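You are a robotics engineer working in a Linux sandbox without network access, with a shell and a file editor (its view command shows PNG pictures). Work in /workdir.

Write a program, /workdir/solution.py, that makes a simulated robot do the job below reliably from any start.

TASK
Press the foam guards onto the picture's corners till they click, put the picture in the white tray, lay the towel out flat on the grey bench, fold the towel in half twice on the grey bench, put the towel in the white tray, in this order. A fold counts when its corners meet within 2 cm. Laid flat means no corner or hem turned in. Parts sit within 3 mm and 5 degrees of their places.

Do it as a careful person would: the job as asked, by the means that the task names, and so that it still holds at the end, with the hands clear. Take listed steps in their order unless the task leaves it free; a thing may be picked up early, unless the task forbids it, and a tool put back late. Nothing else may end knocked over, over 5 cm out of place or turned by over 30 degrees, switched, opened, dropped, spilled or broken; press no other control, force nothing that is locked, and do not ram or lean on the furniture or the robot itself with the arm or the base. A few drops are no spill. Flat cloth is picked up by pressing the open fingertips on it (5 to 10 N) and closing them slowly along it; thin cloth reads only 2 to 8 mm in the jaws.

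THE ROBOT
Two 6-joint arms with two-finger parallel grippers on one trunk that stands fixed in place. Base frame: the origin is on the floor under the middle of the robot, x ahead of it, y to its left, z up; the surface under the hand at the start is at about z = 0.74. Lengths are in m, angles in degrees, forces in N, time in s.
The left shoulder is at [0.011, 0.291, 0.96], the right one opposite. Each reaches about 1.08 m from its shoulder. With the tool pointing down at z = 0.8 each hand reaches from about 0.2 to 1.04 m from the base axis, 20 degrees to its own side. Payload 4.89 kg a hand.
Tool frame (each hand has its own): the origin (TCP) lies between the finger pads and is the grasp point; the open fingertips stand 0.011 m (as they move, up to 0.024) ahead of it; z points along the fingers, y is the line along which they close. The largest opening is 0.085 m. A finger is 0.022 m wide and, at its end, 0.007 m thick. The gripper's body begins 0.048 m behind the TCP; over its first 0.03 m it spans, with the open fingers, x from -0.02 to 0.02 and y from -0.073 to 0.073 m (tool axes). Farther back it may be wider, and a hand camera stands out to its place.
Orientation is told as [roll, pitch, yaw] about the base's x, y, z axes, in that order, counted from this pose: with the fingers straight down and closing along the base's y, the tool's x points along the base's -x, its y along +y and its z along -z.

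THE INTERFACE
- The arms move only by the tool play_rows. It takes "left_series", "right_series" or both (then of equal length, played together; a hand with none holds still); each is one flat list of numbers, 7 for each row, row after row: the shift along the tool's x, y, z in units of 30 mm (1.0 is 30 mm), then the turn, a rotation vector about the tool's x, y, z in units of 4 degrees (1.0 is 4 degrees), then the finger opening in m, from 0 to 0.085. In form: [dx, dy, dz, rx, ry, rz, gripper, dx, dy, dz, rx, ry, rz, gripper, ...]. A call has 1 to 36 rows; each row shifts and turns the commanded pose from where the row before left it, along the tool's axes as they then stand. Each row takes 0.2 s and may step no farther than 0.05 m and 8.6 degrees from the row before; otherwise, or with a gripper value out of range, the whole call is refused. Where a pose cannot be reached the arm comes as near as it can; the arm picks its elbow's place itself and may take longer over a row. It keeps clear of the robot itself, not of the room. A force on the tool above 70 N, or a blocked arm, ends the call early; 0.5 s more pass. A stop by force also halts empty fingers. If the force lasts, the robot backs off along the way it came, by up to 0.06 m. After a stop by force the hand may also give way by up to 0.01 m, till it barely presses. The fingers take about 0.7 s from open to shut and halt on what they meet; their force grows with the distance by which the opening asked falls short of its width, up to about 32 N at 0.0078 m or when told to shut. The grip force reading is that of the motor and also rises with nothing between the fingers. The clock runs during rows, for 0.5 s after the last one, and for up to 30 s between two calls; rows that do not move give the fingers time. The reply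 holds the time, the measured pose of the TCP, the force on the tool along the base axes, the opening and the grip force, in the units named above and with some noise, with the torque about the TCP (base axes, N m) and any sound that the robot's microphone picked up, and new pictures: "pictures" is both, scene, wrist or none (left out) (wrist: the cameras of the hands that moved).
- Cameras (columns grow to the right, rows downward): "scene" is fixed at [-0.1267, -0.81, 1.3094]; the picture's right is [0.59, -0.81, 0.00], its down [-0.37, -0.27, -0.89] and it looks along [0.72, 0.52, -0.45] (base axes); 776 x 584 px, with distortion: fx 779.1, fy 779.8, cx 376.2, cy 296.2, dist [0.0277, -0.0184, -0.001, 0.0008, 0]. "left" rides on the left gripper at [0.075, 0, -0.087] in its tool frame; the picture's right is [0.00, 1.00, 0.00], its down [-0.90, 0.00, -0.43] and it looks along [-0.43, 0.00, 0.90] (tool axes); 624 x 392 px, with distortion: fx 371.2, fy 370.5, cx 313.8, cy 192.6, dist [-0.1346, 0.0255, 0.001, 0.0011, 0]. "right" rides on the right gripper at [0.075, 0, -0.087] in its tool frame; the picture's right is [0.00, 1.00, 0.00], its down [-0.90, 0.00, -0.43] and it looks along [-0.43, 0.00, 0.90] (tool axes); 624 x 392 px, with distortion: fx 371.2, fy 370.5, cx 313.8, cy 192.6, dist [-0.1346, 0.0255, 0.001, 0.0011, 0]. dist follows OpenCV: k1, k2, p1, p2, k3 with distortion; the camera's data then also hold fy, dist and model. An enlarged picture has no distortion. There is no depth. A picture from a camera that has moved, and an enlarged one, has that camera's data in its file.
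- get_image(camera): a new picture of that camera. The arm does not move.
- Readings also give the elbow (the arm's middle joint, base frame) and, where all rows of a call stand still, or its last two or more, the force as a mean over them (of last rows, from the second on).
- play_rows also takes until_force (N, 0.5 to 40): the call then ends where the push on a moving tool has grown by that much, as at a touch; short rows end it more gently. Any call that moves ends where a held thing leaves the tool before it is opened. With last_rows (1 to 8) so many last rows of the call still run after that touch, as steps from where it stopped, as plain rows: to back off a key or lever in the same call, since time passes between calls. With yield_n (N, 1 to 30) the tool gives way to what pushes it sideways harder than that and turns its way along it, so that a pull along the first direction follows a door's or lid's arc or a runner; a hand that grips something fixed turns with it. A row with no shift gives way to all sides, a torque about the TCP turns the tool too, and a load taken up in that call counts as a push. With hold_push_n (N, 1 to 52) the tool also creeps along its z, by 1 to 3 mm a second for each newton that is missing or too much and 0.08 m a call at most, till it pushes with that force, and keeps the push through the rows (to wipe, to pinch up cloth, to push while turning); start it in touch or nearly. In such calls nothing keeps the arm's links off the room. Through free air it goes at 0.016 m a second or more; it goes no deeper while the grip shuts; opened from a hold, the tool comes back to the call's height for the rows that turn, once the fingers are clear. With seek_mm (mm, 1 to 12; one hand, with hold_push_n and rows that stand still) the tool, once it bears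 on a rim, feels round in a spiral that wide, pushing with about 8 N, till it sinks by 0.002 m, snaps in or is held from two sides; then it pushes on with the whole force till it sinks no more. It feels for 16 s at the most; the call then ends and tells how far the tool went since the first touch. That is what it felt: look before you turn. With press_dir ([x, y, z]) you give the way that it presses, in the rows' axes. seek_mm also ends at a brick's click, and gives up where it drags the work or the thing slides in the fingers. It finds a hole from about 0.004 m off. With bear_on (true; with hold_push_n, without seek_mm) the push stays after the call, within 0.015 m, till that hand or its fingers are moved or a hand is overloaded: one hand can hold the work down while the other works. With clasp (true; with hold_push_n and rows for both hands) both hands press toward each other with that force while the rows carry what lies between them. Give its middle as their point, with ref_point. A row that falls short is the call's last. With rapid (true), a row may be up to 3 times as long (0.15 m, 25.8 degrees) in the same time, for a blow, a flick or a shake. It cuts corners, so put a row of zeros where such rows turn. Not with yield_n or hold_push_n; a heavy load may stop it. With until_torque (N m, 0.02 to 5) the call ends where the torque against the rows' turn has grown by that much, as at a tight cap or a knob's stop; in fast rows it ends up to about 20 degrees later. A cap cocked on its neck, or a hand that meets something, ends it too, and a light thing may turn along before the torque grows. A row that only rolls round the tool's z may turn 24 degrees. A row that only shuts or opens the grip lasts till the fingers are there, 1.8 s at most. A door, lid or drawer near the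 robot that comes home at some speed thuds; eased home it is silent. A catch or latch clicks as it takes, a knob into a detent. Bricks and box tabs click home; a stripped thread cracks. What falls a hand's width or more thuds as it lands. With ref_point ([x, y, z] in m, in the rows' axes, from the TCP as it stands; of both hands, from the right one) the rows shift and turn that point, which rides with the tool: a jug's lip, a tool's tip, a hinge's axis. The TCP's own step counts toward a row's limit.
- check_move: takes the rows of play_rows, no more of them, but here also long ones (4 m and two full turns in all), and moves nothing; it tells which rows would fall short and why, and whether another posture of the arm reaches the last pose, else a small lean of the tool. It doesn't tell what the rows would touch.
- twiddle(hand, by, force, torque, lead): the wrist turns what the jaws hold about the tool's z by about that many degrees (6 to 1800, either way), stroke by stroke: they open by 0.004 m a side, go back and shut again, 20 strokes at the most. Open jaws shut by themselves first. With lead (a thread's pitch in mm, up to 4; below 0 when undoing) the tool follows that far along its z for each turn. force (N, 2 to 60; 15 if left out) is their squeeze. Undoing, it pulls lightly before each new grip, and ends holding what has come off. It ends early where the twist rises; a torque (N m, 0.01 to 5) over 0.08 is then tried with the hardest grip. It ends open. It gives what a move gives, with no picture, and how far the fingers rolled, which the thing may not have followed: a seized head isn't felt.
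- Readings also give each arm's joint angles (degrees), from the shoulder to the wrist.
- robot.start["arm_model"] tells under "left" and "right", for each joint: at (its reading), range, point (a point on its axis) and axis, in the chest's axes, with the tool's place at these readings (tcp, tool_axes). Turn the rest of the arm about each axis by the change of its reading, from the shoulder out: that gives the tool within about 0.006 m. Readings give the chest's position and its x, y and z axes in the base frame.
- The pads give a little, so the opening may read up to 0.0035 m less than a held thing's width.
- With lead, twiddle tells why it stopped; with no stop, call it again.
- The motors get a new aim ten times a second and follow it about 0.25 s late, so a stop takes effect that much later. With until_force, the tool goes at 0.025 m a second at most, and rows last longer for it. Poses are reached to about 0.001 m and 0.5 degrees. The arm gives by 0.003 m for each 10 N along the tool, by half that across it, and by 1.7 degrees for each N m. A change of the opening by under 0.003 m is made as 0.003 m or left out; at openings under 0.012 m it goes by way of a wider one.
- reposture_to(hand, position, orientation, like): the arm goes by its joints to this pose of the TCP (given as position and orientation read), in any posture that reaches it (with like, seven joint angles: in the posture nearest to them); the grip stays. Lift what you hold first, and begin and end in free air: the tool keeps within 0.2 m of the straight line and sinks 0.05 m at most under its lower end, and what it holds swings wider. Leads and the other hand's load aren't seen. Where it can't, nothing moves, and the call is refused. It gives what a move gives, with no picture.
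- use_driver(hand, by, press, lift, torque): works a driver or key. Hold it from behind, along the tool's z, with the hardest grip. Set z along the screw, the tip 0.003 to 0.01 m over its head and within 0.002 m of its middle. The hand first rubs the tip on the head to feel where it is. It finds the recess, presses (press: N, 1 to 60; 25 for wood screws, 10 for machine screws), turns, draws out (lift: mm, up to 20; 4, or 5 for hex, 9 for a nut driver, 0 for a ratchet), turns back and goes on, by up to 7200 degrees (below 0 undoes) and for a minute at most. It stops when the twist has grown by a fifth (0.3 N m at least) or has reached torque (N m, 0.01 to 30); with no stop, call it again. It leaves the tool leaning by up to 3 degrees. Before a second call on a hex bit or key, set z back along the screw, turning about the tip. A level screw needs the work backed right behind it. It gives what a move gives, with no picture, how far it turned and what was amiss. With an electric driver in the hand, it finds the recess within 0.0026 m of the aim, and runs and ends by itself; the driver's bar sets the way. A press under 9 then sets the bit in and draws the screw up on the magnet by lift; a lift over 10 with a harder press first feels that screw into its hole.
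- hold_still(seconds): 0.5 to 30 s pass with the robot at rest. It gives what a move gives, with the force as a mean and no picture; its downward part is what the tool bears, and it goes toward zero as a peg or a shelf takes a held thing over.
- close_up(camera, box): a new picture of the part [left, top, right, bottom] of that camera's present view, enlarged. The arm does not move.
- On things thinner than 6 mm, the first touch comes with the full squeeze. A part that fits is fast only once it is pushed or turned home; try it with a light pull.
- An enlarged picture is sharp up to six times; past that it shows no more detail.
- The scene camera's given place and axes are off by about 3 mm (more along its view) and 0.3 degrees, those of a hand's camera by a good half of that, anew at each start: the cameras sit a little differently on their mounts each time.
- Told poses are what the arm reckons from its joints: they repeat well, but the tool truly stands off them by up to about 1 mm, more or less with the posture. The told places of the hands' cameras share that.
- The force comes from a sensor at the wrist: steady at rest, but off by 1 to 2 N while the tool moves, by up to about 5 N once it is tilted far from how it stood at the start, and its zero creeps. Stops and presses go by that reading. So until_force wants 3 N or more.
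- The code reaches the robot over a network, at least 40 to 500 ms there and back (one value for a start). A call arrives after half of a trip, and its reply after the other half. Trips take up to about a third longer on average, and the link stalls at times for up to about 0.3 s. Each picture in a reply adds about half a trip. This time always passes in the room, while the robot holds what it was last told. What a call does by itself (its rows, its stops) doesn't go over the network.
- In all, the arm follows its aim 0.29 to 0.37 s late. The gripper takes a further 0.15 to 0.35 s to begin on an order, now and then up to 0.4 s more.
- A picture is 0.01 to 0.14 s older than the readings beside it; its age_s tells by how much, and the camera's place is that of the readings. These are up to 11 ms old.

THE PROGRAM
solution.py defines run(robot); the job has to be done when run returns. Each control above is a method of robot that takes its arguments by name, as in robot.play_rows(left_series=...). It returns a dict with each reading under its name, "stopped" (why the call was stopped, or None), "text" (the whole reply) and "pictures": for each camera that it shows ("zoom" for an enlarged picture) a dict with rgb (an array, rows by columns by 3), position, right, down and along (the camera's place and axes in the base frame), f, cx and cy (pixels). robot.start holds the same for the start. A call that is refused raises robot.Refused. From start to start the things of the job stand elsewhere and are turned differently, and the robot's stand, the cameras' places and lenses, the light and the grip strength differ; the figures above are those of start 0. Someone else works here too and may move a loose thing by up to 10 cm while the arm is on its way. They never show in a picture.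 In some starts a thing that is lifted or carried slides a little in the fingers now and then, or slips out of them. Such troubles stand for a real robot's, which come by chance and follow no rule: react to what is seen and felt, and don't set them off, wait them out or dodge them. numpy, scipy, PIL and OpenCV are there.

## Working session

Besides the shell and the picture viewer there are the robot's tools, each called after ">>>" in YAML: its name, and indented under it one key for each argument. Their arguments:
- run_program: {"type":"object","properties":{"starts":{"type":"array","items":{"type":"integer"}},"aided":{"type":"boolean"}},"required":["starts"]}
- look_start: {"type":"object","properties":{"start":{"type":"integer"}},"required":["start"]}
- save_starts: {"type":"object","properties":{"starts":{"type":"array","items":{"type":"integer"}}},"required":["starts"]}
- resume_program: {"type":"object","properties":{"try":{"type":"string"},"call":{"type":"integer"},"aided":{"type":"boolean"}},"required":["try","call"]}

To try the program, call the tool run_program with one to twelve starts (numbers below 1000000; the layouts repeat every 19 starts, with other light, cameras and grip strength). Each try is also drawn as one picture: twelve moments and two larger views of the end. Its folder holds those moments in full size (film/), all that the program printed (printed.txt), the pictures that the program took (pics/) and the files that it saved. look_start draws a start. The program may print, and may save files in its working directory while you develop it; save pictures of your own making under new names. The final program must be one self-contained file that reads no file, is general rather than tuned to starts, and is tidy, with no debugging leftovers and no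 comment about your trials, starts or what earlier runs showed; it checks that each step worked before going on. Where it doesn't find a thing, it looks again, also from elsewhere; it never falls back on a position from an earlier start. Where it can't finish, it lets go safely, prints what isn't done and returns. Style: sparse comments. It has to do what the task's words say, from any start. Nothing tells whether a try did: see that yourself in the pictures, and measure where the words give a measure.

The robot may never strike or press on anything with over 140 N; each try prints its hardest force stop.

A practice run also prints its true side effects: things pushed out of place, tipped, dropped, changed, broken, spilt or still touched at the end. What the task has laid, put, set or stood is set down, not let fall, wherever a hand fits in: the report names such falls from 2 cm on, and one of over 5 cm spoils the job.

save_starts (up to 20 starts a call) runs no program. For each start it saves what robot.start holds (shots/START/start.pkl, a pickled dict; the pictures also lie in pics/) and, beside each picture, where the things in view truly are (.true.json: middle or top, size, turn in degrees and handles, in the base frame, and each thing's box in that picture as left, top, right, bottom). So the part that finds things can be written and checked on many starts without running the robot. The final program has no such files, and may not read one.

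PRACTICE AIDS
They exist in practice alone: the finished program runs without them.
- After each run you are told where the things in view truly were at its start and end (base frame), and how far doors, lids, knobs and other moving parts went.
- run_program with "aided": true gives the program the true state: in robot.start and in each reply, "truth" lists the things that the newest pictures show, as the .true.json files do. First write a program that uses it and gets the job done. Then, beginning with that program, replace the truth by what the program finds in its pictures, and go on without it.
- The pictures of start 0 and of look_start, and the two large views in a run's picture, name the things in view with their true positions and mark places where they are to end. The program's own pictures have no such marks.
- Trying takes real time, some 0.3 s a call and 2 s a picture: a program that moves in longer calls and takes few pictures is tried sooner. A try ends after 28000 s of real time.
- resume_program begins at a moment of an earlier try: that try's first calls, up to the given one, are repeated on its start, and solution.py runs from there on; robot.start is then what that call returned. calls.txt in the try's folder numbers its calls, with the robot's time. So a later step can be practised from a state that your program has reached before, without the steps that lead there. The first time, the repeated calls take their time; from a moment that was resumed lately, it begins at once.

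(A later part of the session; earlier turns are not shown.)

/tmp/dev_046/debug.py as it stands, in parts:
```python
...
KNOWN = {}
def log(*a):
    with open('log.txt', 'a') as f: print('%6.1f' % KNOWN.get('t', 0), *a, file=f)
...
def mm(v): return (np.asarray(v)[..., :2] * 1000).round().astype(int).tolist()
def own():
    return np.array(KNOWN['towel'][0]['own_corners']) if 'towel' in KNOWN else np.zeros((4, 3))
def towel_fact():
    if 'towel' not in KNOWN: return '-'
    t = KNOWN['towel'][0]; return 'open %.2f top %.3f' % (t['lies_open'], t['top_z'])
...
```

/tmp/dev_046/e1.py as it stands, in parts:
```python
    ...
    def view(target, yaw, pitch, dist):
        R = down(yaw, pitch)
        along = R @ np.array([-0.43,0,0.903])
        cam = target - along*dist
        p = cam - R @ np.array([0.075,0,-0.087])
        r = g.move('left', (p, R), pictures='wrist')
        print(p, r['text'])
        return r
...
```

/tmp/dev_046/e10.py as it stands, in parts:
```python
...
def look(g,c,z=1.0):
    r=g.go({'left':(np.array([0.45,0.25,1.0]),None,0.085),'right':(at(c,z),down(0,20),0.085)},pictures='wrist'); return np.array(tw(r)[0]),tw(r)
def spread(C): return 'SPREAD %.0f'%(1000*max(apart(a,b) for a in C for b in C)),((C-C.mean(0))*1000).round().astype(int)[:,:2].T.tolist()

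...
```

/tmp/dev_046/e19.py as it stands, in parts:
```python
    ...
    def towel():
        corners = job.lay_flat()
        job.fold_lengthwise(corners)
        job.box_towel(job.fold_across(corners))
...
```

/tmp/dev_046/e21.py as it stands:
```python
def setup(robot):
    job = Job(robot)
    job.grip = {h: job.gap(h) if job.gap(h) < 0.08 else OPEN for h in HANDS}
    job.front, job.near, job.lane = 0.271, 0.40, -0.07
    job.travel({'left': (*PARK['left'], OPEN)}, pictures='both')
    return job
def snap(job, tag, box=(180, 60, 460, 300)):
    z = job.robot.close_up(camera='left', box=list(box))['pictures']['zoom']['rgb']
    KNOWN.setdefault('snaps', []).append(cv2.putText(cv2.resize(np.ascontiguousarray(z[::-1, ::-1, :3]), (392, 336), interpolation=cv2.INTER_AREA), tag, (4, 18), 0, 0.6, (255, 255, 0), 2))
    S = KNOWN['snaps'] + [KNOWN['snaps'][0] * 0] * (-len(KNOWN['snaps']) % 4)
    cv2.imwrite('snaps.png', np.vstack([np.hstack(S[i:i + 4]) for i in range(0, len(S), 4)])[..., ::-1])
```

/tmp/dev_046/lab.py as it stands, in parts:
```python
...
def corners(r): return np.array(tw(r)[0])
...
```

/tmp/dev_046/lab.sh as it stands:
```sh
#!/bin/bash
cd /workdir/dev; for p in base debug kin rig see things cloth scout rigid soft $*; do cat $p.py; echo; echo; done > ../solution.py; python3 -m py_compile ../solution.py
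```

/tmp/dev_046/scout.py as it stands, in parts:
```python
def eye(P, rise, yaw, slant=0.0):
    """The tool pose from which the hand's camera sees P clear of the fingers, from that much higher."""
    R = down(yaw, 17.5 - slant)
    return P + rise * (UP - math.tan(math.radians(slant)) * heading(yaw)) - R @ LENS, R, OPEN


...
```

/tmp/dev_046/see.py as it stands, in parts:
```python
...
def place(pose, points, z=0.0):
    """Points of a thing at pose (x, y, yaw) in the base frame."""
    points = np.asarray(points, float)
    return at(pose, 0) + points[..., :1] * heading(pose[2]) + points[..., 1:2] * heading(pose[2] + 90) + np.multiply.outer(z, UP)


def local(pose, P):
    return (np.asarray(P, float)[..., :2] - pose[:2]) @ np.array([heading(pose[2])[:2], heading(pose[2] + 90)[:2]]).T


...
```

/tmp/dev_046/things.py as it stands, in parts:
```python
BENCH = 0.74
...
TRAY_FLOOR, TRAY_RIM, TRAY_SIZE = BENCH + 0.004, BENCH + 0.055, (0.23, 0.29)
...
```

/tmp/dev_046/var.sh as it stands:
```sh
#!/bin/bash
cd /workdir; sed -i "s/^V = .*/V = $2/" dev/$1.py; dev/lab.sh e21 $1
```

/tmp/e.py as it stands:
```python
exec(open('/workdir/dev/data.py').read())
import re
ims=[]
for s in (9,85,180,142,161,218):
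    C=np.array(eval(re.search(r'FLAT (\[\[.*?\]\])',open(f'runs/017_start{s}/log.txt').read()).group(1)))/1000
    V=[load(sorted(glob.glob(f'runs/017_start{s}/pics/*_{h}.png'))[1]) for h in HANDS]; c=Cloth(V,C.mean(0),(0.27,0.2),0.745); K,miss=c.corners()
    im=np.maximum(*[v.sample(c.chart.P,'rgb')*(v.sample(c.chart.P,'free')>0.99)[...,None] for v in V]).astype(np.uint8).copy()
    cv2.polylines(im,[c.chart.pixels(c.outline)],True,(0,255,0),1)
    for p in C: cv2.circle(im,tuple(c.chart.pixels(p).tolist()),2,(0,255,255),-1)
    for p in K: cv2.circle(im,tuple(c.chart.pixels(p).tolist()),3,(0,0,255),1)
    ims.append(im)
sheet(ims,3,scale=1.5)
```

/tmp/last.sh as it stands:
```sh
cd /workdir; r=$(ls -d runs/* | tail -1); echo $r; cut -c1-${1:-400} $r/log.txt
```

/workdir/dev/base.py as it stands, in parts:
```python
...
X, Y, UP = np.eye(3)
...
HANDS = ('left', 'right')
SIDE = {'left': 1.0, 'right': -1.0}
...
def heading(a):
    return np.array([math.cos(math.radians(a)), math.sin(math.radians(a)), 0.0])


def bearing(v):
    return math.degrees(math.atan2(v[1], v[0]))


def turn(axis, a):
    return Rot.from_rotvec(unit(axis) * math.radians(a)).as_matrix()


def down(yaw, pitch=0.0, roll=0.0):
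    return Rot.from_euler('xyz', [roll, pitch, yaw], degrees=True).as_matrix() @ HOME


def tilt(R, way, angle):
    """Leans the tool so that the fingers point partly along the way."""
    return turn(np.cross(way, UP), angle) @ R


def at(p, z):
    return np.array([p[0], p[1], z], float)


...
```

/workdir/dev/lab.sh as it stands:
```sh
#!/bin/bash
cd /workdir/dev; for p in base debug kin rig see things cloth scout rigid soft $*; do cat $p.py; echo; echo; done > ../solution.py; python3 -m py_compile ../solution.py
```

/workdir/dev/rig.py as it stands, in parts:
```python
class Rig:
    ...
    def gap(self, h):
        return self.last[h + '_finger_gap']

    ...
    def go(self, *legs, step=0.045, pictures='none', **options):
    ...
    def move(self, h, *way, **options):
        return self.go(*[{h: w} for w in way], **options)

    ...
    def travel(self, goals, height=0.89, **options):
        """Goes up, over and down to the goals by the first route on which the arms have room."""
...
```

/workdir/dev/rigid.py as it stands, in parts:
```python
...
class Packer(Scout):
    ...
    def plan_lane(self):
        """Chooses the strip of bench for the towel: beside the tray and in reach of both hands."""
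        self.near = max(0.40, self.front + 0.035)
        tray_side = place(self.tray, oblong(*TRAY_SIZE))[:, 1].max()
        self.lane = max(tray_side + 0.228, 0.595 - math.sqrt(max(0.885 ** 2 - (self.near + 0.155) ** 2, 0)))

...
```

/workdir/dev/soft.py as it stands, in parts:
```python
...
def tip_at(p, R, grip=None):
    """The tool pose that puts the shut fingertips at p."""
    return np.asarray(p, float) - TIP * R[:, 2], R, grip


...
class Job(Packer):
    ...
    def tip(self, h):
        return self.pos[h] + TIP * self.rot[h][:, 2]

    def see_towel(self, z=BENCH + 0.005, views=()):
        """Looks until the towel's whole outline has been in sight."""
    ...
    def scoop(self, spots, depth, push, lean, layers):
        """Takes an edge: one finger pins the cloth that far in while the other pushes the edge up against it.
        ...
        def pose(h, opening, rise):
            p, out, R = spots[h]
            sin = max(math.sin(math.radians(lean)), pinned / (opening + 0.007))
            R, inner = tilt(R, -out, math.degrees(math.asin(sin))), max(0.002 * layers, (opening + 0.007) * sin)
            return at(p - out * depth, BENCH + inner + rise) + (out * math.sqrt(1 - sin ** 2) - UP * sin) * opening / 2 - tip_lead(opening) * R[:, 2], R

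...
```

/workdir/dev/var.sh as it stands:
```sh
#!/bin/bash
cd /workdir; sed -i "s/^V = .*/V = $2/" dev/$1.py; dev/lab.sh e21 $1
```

View /workdir/pics/m.png

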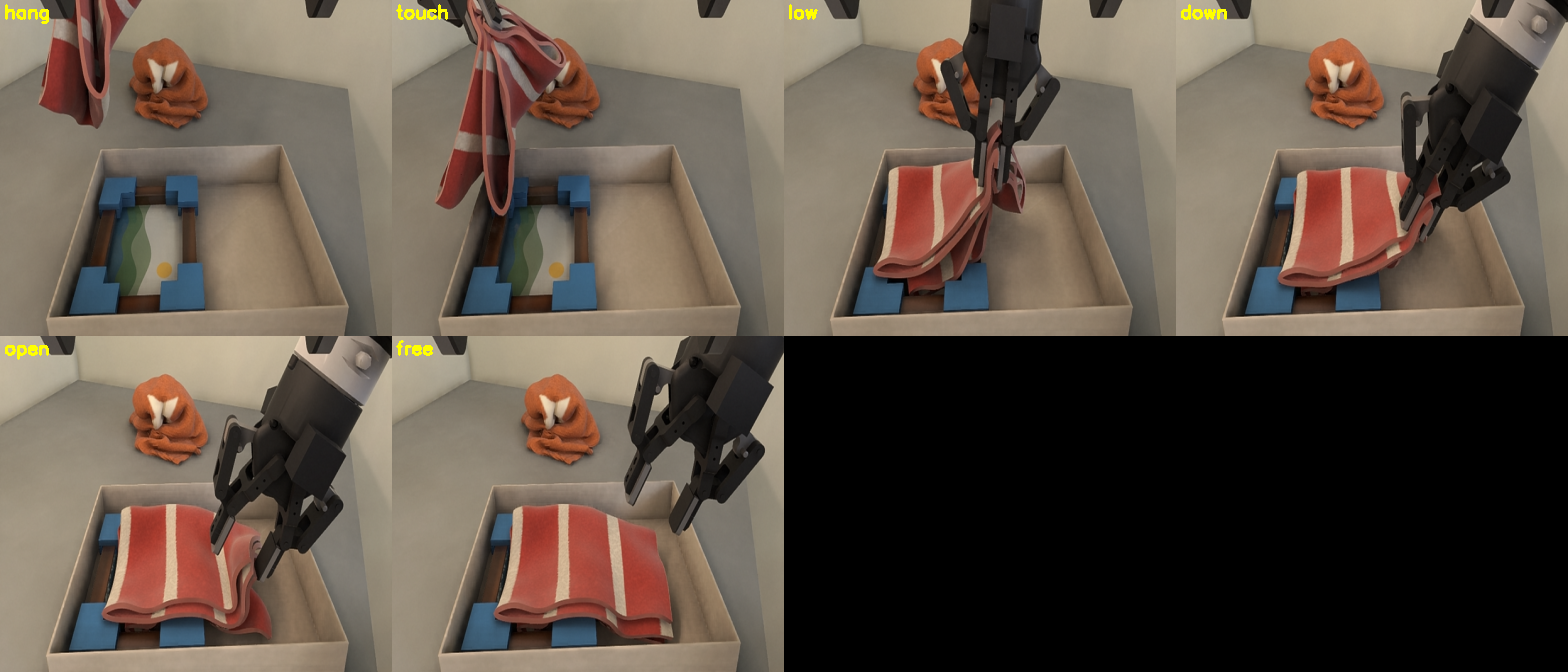

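```bash
cd /workdir; for d in runs/0[3-5]*; do n=$(ls -d ${d%%_*}_* | wc -l); [ $n -eq 1 ] && echo "$(basename $d) $(grep -E ' V |DELTA|BOXED' $d/log.txt | tail -1 | cut -c8-170)"; done; for e in 20 22 23 24 26; do echo "--- e$e"; grep -E "def run|scoop|pinch|^V|#" dev/e$e.py | cut -c1-170; done; grep -l -i "def run" runs/01*/solution.py runs/02*/solution.py | wc -l
```

```text
031_start16 
032_start16 V 0.03 10 10 7 gap 0.0112 hang dz [86.0, 29.0, 31.0] delta [[64, -35], [98, -17], [55, -41]] moved [-77, 88] SPREAD 152 REL [[144, -43, -4], [150, -27, -4], [125, 
033_start16 V 0.035 27 5 7 gap 0.0168 hang dz [-36.0, -30.0, -8.0] delta [[-3, 28], [1, 30], [-2, 22]] moved [1, -19] SPREAD 80 REL [[-7, 63, 0], [-10, 79, 3], [-18, 63, 9]]
034_start16 V (0.065, 10, 0.011, 8, 0.047, 27, 0.79, 0.01) gap 0.0145 lifted [[-12, -4, 4], [-18, 10, 11], [-18, 10, 25]] down [[-9, 4, 12], [-18, 13, 22], [-16, 11, 39]] DELT
035_start16 V (0.045, 27, 0.011, 7, 0.047, 0, 0.79, 0.01) gap 0.0085 lifted [[3, -1, 15], [19, 17, 24], [23, 14, 34]] down [[9, 1, 21], [18, 18, 30], [25, 16, 41]] DELTA [[-12
036_start16 
037_start16 V (0.045, 27, 0.011, 7, 0.047, 27, 0.79, 0.01, 0.03) gap 0.0085 lifted [[-3, 1, 11], [3, 19, 24], [1, 15, 33]] down [[-10, -6, 16], [-11, 16, 22], [-11, 5, 46]] DE
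038_start16 V (0.045, 27, 0.047, -55, 27, 0.79, 0.0) ease 0.008 -158 gap 0.0088 lifted [[17, -1, 12], [39, 13, 0], [51, 8, 7]] down [[-50, 144, 51], [-46, 164, 61], [-44, 152,
039_start16 V (0.035, 27, 0.03, -30, 27, 0.79, 0.0) ease 0.008 -158 gap 0.0085 lifted [[71, -13, 191], [79, 0, 194], [87, -6, 203]] down [[-89, 13, 40], [-93, 28, 43], [-95, 1
040_start16 
041_start16 V (0.045, 27, 0.078, -10, 27, 0.796, 0.0) ease 0.010 22 gap 0.0125 lifted [[-21, 7, 155], [1, 54, 162], [16, 54, 166]] down [[-97, 7, 3], [-98, 50, 21], [-113, 61,
042_start16 V (0.09, 0.065, 30, 50, 0.043, 0.033, 0.033, -5, 42, 0.028) DELTA [[0, 3], [0, 2], [-5, -4]] SPREAD 14 REL [[3, 2, 5], [3, 14, 10], [0, 4, 18]] c2 [-37, 16]
043_start16 V (0.1, 0.065, 48, 50, 0.043, 0.035, 0.033, -10, 35, 0.022) DELTA [[-67, 236], [-69, 239], [-83, 233]] SPREAD 259 REL [[-64, 235, -2], [-66, 251, -1], [-78, 241, 9
044_start16 BOXED -159 DELTA [[-2, 17], [11, 11], [10, 0]] SPREAD 28 REL [[-2, 18, 3], [15, 18, 10], [19, 0, 22]] c2 [-85, 54] open 0.25 top 0.815
045_start16 V (0.06, 10, 0.011, 8, 0.05, 20, 35, 0.06) ease 0.010 22 gap 0.0147 lifted [[-1, 4, 9], [0, 12, 30], [23, 5, 47]] down [[1, 5, 7], [-3, 15, 30], [15, 9, 53]] DELTA
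047_start16 
048_start16 
049_start16 
050_start16 V (0.02, 0, 0.06, 30, 0.02, 75, 50, 0.035, 1) ease 0.008 -158 DELTA [[-4, -4], [-9, -9], [-13, -15]] SPREAD 16 c [-60, 66] [777. 782. 792. 794.] open 0.23 top 0.80
051_start16 V (0.02, 0, 0.06, 30, 0.015, 75, 55, 0.035, 0.004, 1) ease 0.008 -158 DELTA [[-16, 2], [-28, -1], [-31, -5]] SPREAD 23 c [-45, 69] [778. 776. 796. 800.] open 0.23 
052_start16 
053_start16 V (0.02, 0.06, 30, 0.015, 75, 60, 0.07, 0, 1) ease 0.010 22 DELTA [[-2, 2], [-4, 2], [-9, -2]] SPREAD 11 c [-72, 67] [747. 752. 759. 765.] open 0.23 top 0.799
054_start16 V (0.02, 0.06, 30, 0.035, 75, 55, 0.065, 0, 0) ease 0.001 22 DELTA [[-6, 0], [-7, 1], [-13, -6]] SPREAD 15 c [-86, 75] [747. 752. 759. 764.] open 0.24 top 0.795
055_start16 V (0.026, 0.066, 25, 0.03, 75, 60, 0.07, 0, 0) ease 0.010 22 DELTA [[-36, -7], [-41, -7], [-43, -11]] SPREAD 36 c [-61, 76] [747. 747. 753. 762.] open 0.24 top 0.7
056_start16 
057_start16 V (0.022, 0.042, 0.068, 55, 0.072, 0.024, 45, 0.008, 75, 55, 0.025, 0.015, 1) 22 DELTA [[32, -4], [3, 128], [-6, 135]] SPREAD 140 c [398, 1085] [ 3. 12. 15.  9.] o
058_start16 V (0.022, 0.042, 0.068, 55, 0.072, 0.024, 45, 0.008, 75, 55, 0.025, 0.015, 1) -158 DELTA [[-154, 40], [-168, 36], [-180, 21]] SPREAD 172 c [43, 27] [754. 767. 773.
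059_start16 
--- e20
def run(robot):
--- e22
def run(robot):
V = (0.045, 27, 0.011, 7, 0.047, 27, 0.79, 0.01, 0.03)
--- e23
def run(robot):
V = (0.06, 10, 0.011, 8, 0.05, 20, 35, 0.06)
--- e24
def run(robot):
    job.scoop({A: (c + side * along, -across, R)}, 0.045, 7, 27, 4)
V = (0.10, 0.065, 48, 50, 0.043, 0.035, 0.033, -10, 35, 0.022)
--- e26
def run(robot):
    job.scoop({h: (c - side * Y, -along, R)}, depth, 8, 10, 4)
    shot('scoop')
V = (0.024, 0.038, 55, 0.045, 0.025, 0.010)
139grep: runs/036_start16/log.txt: No such file or directory
```

```bash
cd /workdir; cat > dev/e33.py <<'E'
def trial(job, edge, pos, depth, phi, L, B0, B1, B2, zend, drag, film):
    h = 'right'
    _, _, far_left, near_left = job.see_towel(BENCH + 0.012).corners()[0]
    y0 = bearing(far_left - near_left)
    C = own(); order = np.argsort(C[:, 2]) if 'order' not in KNOWN else KNOWN['order']; KNOWN['order'] = order
    a = (C[order[1:]] - C[order[0]]) @ turn(UP, y0)
    ey, spot = {'hem': (0, (0, -pos)), 'side': (-90, (pos, 0)), 'spine': (90, (pos, -0.155)), 'end': (180, (0.21, -pos))}[edge]
    def poses(pose, flip, steps):
        e = heading(pose[2] + ey); d, R = heading(pose[2] + ey + phi), tilt(down(pose[2] + ey + flip), e, 33)
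        return [tip_at(place(pose, spot, z) + depth * e + run * d, tilt(R, d, -b)) for run, z, b in steps]
    up = ((0.015, 0.79, 0.35 * B0), (0.4 * L, BENCH + 0.65 * L + 0.02, 0.8 * B0), (0.8 * L, BENCH + L + 0.03, B0), (0.9 * L, BENCH + L + 0.09, B0))
    ze = BENCH + zend
    lay = ((L + drag, BENCH + L + 0.09, B0), (L + drag, BENCH + 0.02 + L, B0), (L + drag - 0.015, BENCH - 0.015 + L, B0), (0.15 * L + drag, ze + 0.012, B1), (0.012 + drag / 2, ze + 0.002, (B1 + B2) / 2), (0.008, ze, B2))
    goal = np.array([0.43, 0.06, 0])
    ease, flip = max((min(job.ease(h, *poses(at(near_left, y0), f, up), *poses(goal, f, lay)), 0.02), f) for f in (90, -90))
    def shot(tag):
        if film: job.go({'left': ()}, pictures='wrist'); snap(job, tag, (162, 0, 462, 257))
    rel = lambda: ((own()[order] - job.tip(h)) @ turn(UP, 0) * 1000).round().astype(int).tolist()
    job.scoop({h: (place(at(near_left, y0), spot), -heading(y0 + ey), down(y0 + ey + flip))}, depth, 8, 10, 4)
    job.move(h, *poses(at(near_left, y0), flip, up), step=0.025)
    way = poses(goal, flip, lay)
    job.move(h, way[0], (), (), step=0.025)
    if film:
        job.travel({'left': eye(np.array([0.52, 0.0, 0.81]), 0.15, -90 + film, 68)}); shot('hang')
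        job.move(h, *way[1:3], step=0.02); shot('touch')
        job.move(h, way[3], step=0.02); shot('low')
        job.move(h, *way[4:], step=0.02); shot('down')
    else:
        job.move(h, *[()] * 12); job.move(h, *way[1:], step=0.02)
    p = job.pos[h] - 0.06 * job.rot[h][:, 2]
    job.move(h, (None, None, 0.06), (), ()); shot('open')
    job.move(h, (p,), (at(p, 0.95),), step=0.025); shot('free')
    job.towel.centre = np.array([0.53, -0.01, 0.75]); job.see_towel(BENCH + 0.012)
    C = own(); D = (C[order[1:]] - C[order[0]])
    log('V', edge, pos, depth, phi, L, B0, B1, B2, zend, drag, 'ease %.3f' % ease, 'from', mm(a), 'DELTA', mm(D - a), spread()[0], 'c', mm(C[order[0]] - goal), (C[order, 2] * 1000).round(), towel_fact())
    if film: snap_top(job)
def snap_top(job):
    z = job.view('right').rgb[0:290, 145:483]
    KNOWN['snaps'].append(cv2.resize(z, (392, 336)))
    S = KNOWN['snaps'] + [KNOWN['snaps'][0] * 0] * (-len(KNOWN['snaps']) % 4)
    cv2.imwrite('snaps.png', np.vstack([np.hstack(S[i:i + 4]) for i in range(0, len(S), 4)])[..., ::-1])
def run(robot):
    job = setup(robot)
    job.near, job.lane = 0.4, -0.08; job.towel = namedtuple('T', 'centre')(np.array([0.5, 0, 0.75]))
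    for v in V: trial(job, *v)
V = 0
E
dev/var.sh e33 "[('side', 0.085, 0.055, 0, 0.095, 40, 15, 5, 0.06, 0.015, -15)]"; cat > /tmp/s.sh <<'E'
bash /tmp/last.sh | grep -v "^runs" | cut -c1-260; cd /workdir; cp $(ls -d runs/* | tail -1)/snaps.png pics/m.png 2>/dev/null; true
E
```

```text
(no output)
```

>>> resume_program:
  try: "052_start16"
  call: 135
  aided: true

```text
start 16: the program ran to its end; ended at 472 s after 26 calls; force stops 0; side effects: none; picture: runs/062_start16/film.png
truly, at the start (base frame, m): corner guard middle [0.379, -0.089, 0.763], turned -4.0 degrees; corner guard middle [0.384, -0.013, 0.763], turned -4.0 degrees; corner guard middle [0.479, -0.095, 0.763], turned -4.0 degrees; corner guard middle [0.484, -0.02, 0.763], turned -4.0 degrees; picture middle [0.442, 0.111, 0.764], turned -4.0 degrees; white tray top [0.478, -0.543, 0.744], turned -68.0 degrees; towel middle [0.503, -0.222, 0.76], its own corners [[0.477, -0.264, 0.743], [0.588, -0.299, 0.744], [0.503, -0.093, 0.783], [0.355, -0.272, 0.743]], 30% lying open; grey bench top [0.67, -0.27, 0.74], turned -90.0 degrees; picture board middle [0.437, 0.033, 0.749], turned -4.0 degrees; white tray middle [0.478, -0.543, 0.767], turned -68.0 degrees
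truly, at the end (base frame, m): corner guard middle [0.605, -0.563, 0.763], turned 112.0 degrees; corner guard middle [0.519, -0.598, 0.763], turned 21.0 degrees; corner guard middle [0.555, -0.439, 0.763], turned -158.0 degrees; corner guard middle [0.468, -0.475, 0.763], turned -68.0 degrees; picture middle [0.537, -0.519, 0.754], turned 112.0 degrees; white tray top [0.478, -0.543, 0.744], turned -68.0 degrees; towel middle [0.527, -0.018, 0.754], its own corners [[0.438, 0.059, 0.754], [0.434, 0.058, 0.746], [0.427, 0.043, 0.743], [0.439, 0.054, 0.763]], 26% lying open; grey bench top [0.67, -0.27, 0.74], turned -90.0 degrees; picture board middle [0.438, 0.285, 0.749], turned -5.0 degrees
```

```bash
bash /tmp/s.sh
```

```text
 439.4 scoop [(0.0107, 0.7467)]
 471.4 V side 0.085 0.055 0 0.095 40 15 5 0.06 0.015 ease 0.020 from [[1, 1], [5, 6], [9, -1]] DELTA [[6, 14], [6, 10], [3, 12]] SPREAD 19 c [-3, -17] [743. 746. 754. 763.] open 0.26 top 0.776
```

View /workdir/pics/m.png

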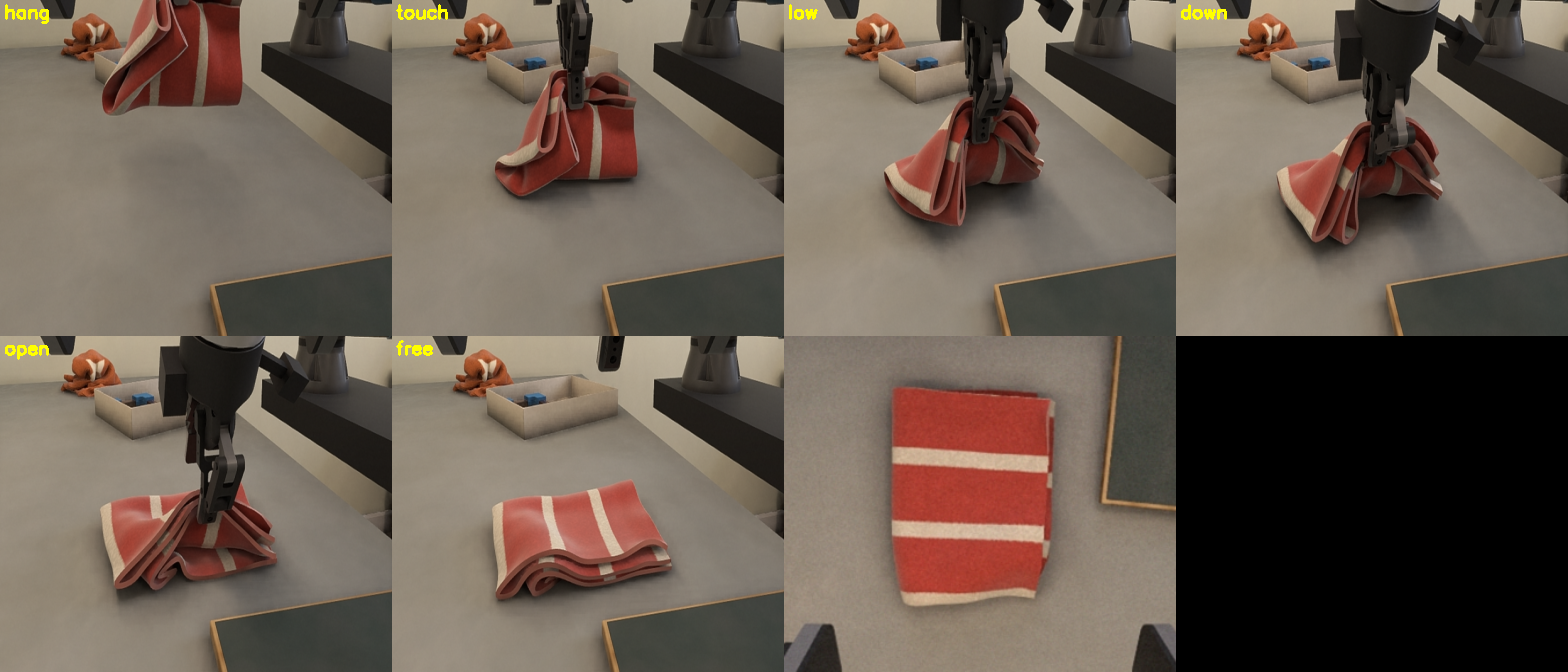

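```bash
cd /workdir; cat > dev/e34.py <<'E'
def trial(job, pa, pb, depth, B0, B1, zend, drag, wide):
    _, _, far_left, near_left = job.see_towel(BENCH + 0.012).corners()[0]
    y0 = bearing(far_left - near_left); L = 0.15 - depth
    C = own(); order = np.argsort(C[:, 2]) if 'order' not in KNOWN else KNOWN['order']; KNOWN['order'] = order
    a = (C[order[1:]] - C[order[0]]) @ turn(UP, y0)
    pos = {'left': pb, 'right': pa}
    R0 = lambda h, y: tilt(down(y), -heading(y) * SIDE[h], 9)
    def legs(pose, steps):
        e = heading(pose[2] - 90)
        return [{h: tip_at(place(pose, (pos[h], -depth - run), z), tilt(R0(h, pose[2]), e, 33 - b)) for h in HANDS} for run, z, b in steps]
    up = ((0.015, 0.79, 0.35 * B0), (0.4 * L, BENCH + 0.65 * L + 0.02, 0.8 * B0), (0.8 * L, BENCH + L + 0.03, B0), (0.9 * L, BENCH + L + 0.09, B0))
    ze = BENCH + zend
    lay = ((0.6 * L + drag, BENCH + L + 0.09, B0), (0.6 * L + drag, BENCH + 0.02 + L, B0), (0.5 * L + drag - 0.015, BENCH - 0.01 + L, B0), (0.012 + drag / 2, ze + 0.002, B1), (0.008, ze, B1))
    goal = np.array([0.41, 0.06, 0])
    job.scoop({h: (place(at(near_left, y0), (pos[h], 0)), heading(y0 + 90), R0(h, y0)) for h in HANDS}, depth, 8, 10, 4)
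    job.go(*legs(at(near_left, y0), up), step=0.025)
    way = legs(goal, lay)
    job.go(way[0], way[0] | {'rows': 10}, step=0.025, pictures='wrist'); log('hang', [job.gap(h) for h in HANDS], ((own()[order] - job.tip('right')) * 1000).round().astype(int).tolist())
    job.go(*way[1:], step=0.02, pictures='wrist'); log('down', ((own()[order] - job.tip('right')) * 1000).round().astype(int).tolist())
    P = {h: job.pos[h] - 0.06 * job.rot[h][:, 2] for h in HANDS}
    job.go({h: (None, None, wide) for h in HANDS} | {'rows': 4}, {h: (P[h],) for h in HANDS}, {h: (at(P[h], 0.95),) for h in HANDS}, step=0.025)
    job.towel.centre = np.array([0.51, -0.01, 0.75]); job.see_towel(BENCH + 0.012)
    C = own(); D = (C[order[1:]] - C[order[0]])
    log('V', pa, pb, depth, B0, B1, zend, drag, 'from', mm(a), 'DELTA', mm(D - a), spread()[0], 'c', mm(C[order[0]] - goal), (C[order, 2] * 1000).round(), towel_fact())
def run(robot):
    job = setup(robot)
    job.near, job.lane = 0.4, -0.08; job.towel = namedtuple('T', 'centre')(np.array([0.5, 0, 0.75]))
    for v in V: trial(job, *v)
V = 0
E
dev/var.sh e34 "[(0.035, 0.185, 0.055, 40, 10, 0.06, 0.02, 0.06)] * 3"
```

```text
(no output)
```

>>> resume_program:
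  try: "052_start16"
  call: 135
  aided: true

```text
start 16: the program ran to its end; ended at 521 s after 28 calls; force stops 0; side effects: none; picture: runs/063_start16/film.png
truly, at the start (base frame, m): corner guard middle [0.379, -0.089, 0.763], turned -4.0 degrees; corner guard middle [0.384, -0.013, 0.763], turned -4.0 degrees; corner guard middle [0.479, -0.095, 0.763], turned -4.0 degrees; corner guard middle [0.484, -0.02, 0.763], turned -4.0 degrees; picture middle [0.442, 0.111, 0.764], turned -4.0 degrees; white tray top [0.478, -0.543, 0.744], turned -68.0 degrees; towel middle [0.503, -0.222, 0.76], its own corners [[0.477, -0.264, 0.743], [0.588, -0.299, 0.744], [0.503, -0.093, 0.783], [0.355, -0.272, 0.743]], 30% lying open; grey bench top [0.67, -0.27, 0.74], turned -90.0 degrees; picture board middle [0.437, 0.033, 0.749], turned -4.0 degrees; white tray middle [0.478, -0.543, 0.767], turned -68.0 degrees
truly, at the end (base frame, m): corner guard middle [0.605, -0.563, 0.763], turned 112.0 degrees; corner guard middle [0.519, -0.598, 0.763], turned 21.0 degrees; corner guard middle [0.555, -0.439, 0.763], turned -158.0 degrees; corner guard middle [0.468, -0.475, 0.763], turned -68.0 degrees; picture middle [0.537, -0.519, 0.754], turned 112.0 degrees; white tray top [0.478, -0.543, 0.744], turned -68.0 degrees; towel middle [0.509, -0.023, 0.751], its own corners [[0.407, 0.019, 0.759], [0.41, 0.078, 0.749], [0.407, 0.069, 0.743], [0.406, 0.005, 0.763]], 31% lying open; grey bench top [0.67, -0.27, 0.74], turned -90.0 degrees; picture board middle [0.438, 0.285, 0.749], turned -5.0 degrees
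```

```bash
bash /tmp/s.sh
```

```text
 441.6 scoop [(0.0132, 0.7474), (0.0112, 0.7482)]
 447.8 hang [0.0127, 0.0105] [[-36, 8, 3], [-34, 14, 8], [-32, 9, 23], [-32, -9, 39]]
 451.0 down [[-37, 10, -4], [-32, 16, -3], [-32, 20, 14], [-31, 14, 39]]
 458.5 V 0.035 0.185 0.055 40 10 0.06 0.02 from [[1, 1], [5, 6], [9, -1]] DELTA [[0, 9], [-4, -3], [-10, -8]] SPREAD 19 c [-1, -1] [743. 749. 757. 762.] open 0.27 top 0.768
 472.8 scoop [(0.0127, 0.7469), (0.0132, 0.7474)]
 479.0 hang [0.012, 0.0115] [[-32, 14, 0], [-25, 17, 8], [-32, -4, 36], [-32, -9, 28]]
 482.3 down [[-32, 12, -9], [-25, 18, -1], [-32, 15, 33], [-32, 6, 28]]
 489.9 V 0.035 0.185 0.055 40 10 0.06 0.02 from [[1, 10], [1, 3], [-1, -9]] DELTA [[-1, 1], [-1, -22], [0, -26]] SPREAD 46 c [3, 0] [743. 749. 757. 761.] open 0.29 top 0.770
 503.9 scoop [(0.0125, 0.7475), (0.012, 0.7474)]
 510.1 hang [0.0115, 0.0107] [[-38, 13, -1], [-34, 14, 8], [-33, -12, 13], [-31, -16, 9]]
 513.4 down [[-38, 9, -10], [-34, 15, 1], [-35, -5, 13], [-32, -11, 12]]
 521.0 V 0.035 0.185 0.055 40 10 0.06 0.02 from [[0, 11], [0, -19], [-1, -35]] DELTA [[3, -2], [0, -31], [0, -29]] SPREAD 73 c [-3, 9] [743. 749. 759. 763.] open 0.31 top 0.771
```

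```bash
cd /workdir; for s in 3 13 14 9 15; do t=$(grep FOLD2 runs/060_start$s/log.txt | awk '{print $1}'); echo "start $s FOLD2 t=$t call $(grep " $t s" runs/060_start$s/calls.txt)  flat: $(t=$(grep 'flat?' runs/060_start$s/log.txt | tail -1| awk '{print $1}'); grep " $t s" runs/060_start$s/calls.txt)"; done
cat > dev/e35.py <<'E'
def run(robot):
    job = setup(robot); h = 'right'
    side, depth, phi, psi, B0, B1, B2, zend, drag, film = V
    job.look(h, (0.55, -0.45, 0.75), 0.45, 0)
    t = KNOWN['white tray'][0]; job.tray = np.array([*t['centre'][:2], t['yaw']])
    t = KNOWN['picture'][0]; job.frame = np.array([*t['centre'][:2], t['yaw']])
    job.front = KNOWN['grey bench'][0]['top'][0] - 0.4; job.plan_lane(); job.towel = namedtuple('T', 'centre')(np.array([job.near + 0.1, job.lane + 0.07, 0.75]))
    _, _, far_left, near_left = job.see_towel(BENCH + 0.012).corners()[0]
    y0 = bearing(far_left - near_left)
    yaw = job.tray[2] + 90 * np.sign(local(job.tray, job.frame)[1]); T = (*job.tray[:2], yaw)
    C = own(); order = np.argsort(C[:, 2]); a = (C[order[1:]] - C[order[0]]) @ turn(UP, y0)
    e0 = heading(-psi); g = np.array([0, -side, 0]) + depth * e0
    def poses(pose, flip, steps):
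        d, R = heading(pose[2] - phi), tilt(down(pose[2] - psi + flip), heading(pose[2] - psi), 33)
        return [tip_at(place(pose, g[:2], z) + run * d, tilt(R, d, -b)) for run, z, b in steps]
    L = (np.array([0.207, -0.148, 0]) - g) @ heading(-phi)
    up = ((0.015, 0.79, 0.2 * B0), (0.13, 0.92, B0), (0.17, 1.03, B0))
    ze = TRAY_FLOOR + zend
    lay = ((L + drag, 1.043, B0), (L + drag, 0.792 + L, B0), (L + drag - 0.015, 0.757 + L, B0), (0.03 + drag, ze + 0.03, B1), (0.012 + drag / 2, ze + 0.005, (B1 + B2) / 2), (0.008, ze, B2))
    goal = at(place(T, (-0.11, 0.076)), yaw)
    ease, flip = max((min(job.ease(h, *poses(at(near_left, y0), f, up), *poses(goal, f, lay)), 0.02), f) for f in (90, -90))
    def shot(tag):
        if film:
            job.go({'left': (), 'right': ()}, pictures='wrist')
            log(tag, job.gap(h), ((own()[order] - job.tip(h)) @ turn(UP, yaw) * 1000).round().astype(int).tolist()); snap(job, tag, (162, 0, 462, 257))
    job.scoop({h: (near_left + side * heading(y0 - 90), -heading(y0 - psi), down(y0 - psi + flip))}, depth, 8, 10, 4)
    job.move(h, *poses(at(near_left, y0), flip, up), step=0.025)
    way = poses(goal, flip, lay)
    job.move(h, way[0], (), (), step=0.025)
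    if film:
        job.travel({'left': eye(at(job.tray, 0.85), 0.2, -90 + film, 58)})
        job.move(h, way[1], step=0.02); shot('hang')
        job.move(h, way[2], step=0.02); shot('touch')
        job.move(h, ((way[2][0] + way[3][0]) / 2,), step=0.02); shot('half')
        job.move(h, way[3], step=0.02); shot('low')
        job.move(h, *way[4:], step=0.02); shot('down')
    else:
        job.move(h, *[()] * 12); job.move(h, *way[1:], step=0.02)
    p = job.pos[h] - 0.06 * job.rot[h][:, 2]
    job.move(h, (None, None, 0.05), (), ()); shot('open')
    job.move(h, (p,), (at(p, 0.95),), step=0.025); shot('free')
    view = job.look(h, at(job.tray, 0.78), 0.32, yaw)
    if film:
        KNOWN['snaps'].append(cv2.resize(view.rgb[0:320, 128:501], (392, 336))); S = KNOWN['snaps']
        cv2.imwrite('snaps.png', np.vstack([np.hstack(S[i:i + 4]) for i in range(0, len(S), 4)])[..., ::-1])
    C = own(); D = (C[order[1:]] - C[order[0]]) @ turn(UP, yaw)
    log('V', V, 'ease %.3f' % ease, flip, round(yaw), 'from', mm(a), 'DELTA', mm(D - a), spread()[0], 'c', mm(local(T, C[order[0]])), (C[order, 2] * 1000).round(), towel_fact())
V = 0
E
dev/var.sh e35 "(0.02, 0.06, 30, 0, 18, 7, 3, 0.07, 0.015, -5)"
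```

```text
start 3 FOLD2 t=390.9 call 129 390.9 s play_rows  flat: 115 344.5 s play_rows
start 13 FOLD2 t=410.8 call 136 410.8 s play_rows  flat: 122 363.3 s play_rows
start 14 FOLD2 t=381.1 call 118 381.1 s play_rows  flat: 104 333.5 s play_rows
start 9 FOLD2 t=362.4 call 117 362.4 s play_rows  flat: 103 315.6 s play_rows
start 15 FOLD2 t=523.7 call 157 523.7 s play_rows  flat: 143 474.4 s play_rows
```

>>> resume_program:
  try: "060_start3"
  call: 129
  aided: true

```text
start 3: the program ran to its end; ended at 454 s after 31 calls; force stops 0; side effects: none; picture: runs/064_start3/film.png
truly, at the start (base frame, m): corner guard middle [0.686, -0.038, 0.763], turned 10.0 degrees; corner guard middle [0.673, 0.037, 0.763], turned 10.0 degrees; corner guard middle [0.784, -0.022, 0.763], turned 10.0 degrees; corner guard middle [0.772, 0.053, 0.763], turned 10.0 degrees; picture middle [0.701, 0.171, 0.764], turned 10.0 degrees; white tray top [0.612, -0.447, 0.744], turned -73.0 degrees; towel middle [0.555, -0.164, 0.762], its own corners [[0.523, -0.2, 0.743], [0.628, -0.254, 0.743], [0.55, -0.016, 0.744], [0.426, -0.171, 0.743]], 27% lying open; grey bench top [0.82, -0.17, 0.74], turned -90.0 degrees; white tray middle [0.612, -0.447, 0.767], turned -73.0 degrees; picture board middle [0.714, 0.094, 0.749], turned 10.0 degrees
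truly, at the end (base frame, m): corner guard middle [0.615, -0.513, 0.763], turned 106.0 degrees; corner guard middle [0.525, -0.54, 0.762], turned 16.0 degrees; corner guard middle [0.577, -0.385, 0.763], turned -164.0 degrees; corner guard middle [0.488, -0.412, 0.763], turned -74.0 degrees; picture middle [0.551, -0.462, 0.754], turned 107.0 degrees; white tray top [0.612, -0.447, 0.744], turned -73.0 degrees; towel middle [0.612, -0.445, 0.771], its own corners [[0.724, -0.485, 0.758], [0.726, -0.488, 0.752], [0.722, -0.484, 0.747], [0.721, -0.472, 0.764]], 24% lying open; grey bench top [0.82, -0.17, 0.74], turned -90.0 degrees; white tray middle [0.612, -0.447, 0.767], turned -73.0 degrees; picture board middle [0.517, 0.342, 0.749], turned 9.0 degrees
```

```bash
bash /tmp/s.sh
```

```text
 392.8 tight route -0.003 {'right': array([ 0.59, -0.47,  1.09])}
 412.8 scoop [(0.0125, 0.7455)]
 431.2 hang 0.0118 [[-4, 13, -3], [-5, 19, 7], [-13, 10, 26], [-16, -19, 51]]
 433.5 touch 0.0118 [[-4, 13, -3], [-4, 19, 7], [-12, 9, 26], [-16, -19, 51]]
 436.4 half 0.0118 [[-3, 13, -4], [-3, 18, 6], [-12, 9, 25], [-16, -19, 50]]
 439.4 low 0.0118 [[-3, 13, -5], [-4, 19, 4], [-16, 11, 22], [-26, -14, 48]]
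 441.9 down 0.0118 [[-3, 12, -6], [-4, 19, 3], [-17, 12, 20], [-29, -12, 46]]
 445.1 open 0.0505 [[-51, 12, -67], [-27, 10, 8], [-26, 3, 21], [-27, -13, 24]]
 448.3 free 0.0505 [[-21, 17, -183], [-24, 22, -178], [-23, 18, -172], [-23, 5, -166]]
 453.6 V (0.02, 0.06, 30, 0, 18, 7, 3, 0.07, 0.015, -5) ease 0.020 90 -163 from [[-2, 6], [3, 2], [8, -10]] DELTA [[-1, -1], [-5, 0], [-10, -2]] SPREAD 17 c [-94, 68] [747. 752. 758. 764.] open 0.24 top 0.798
```

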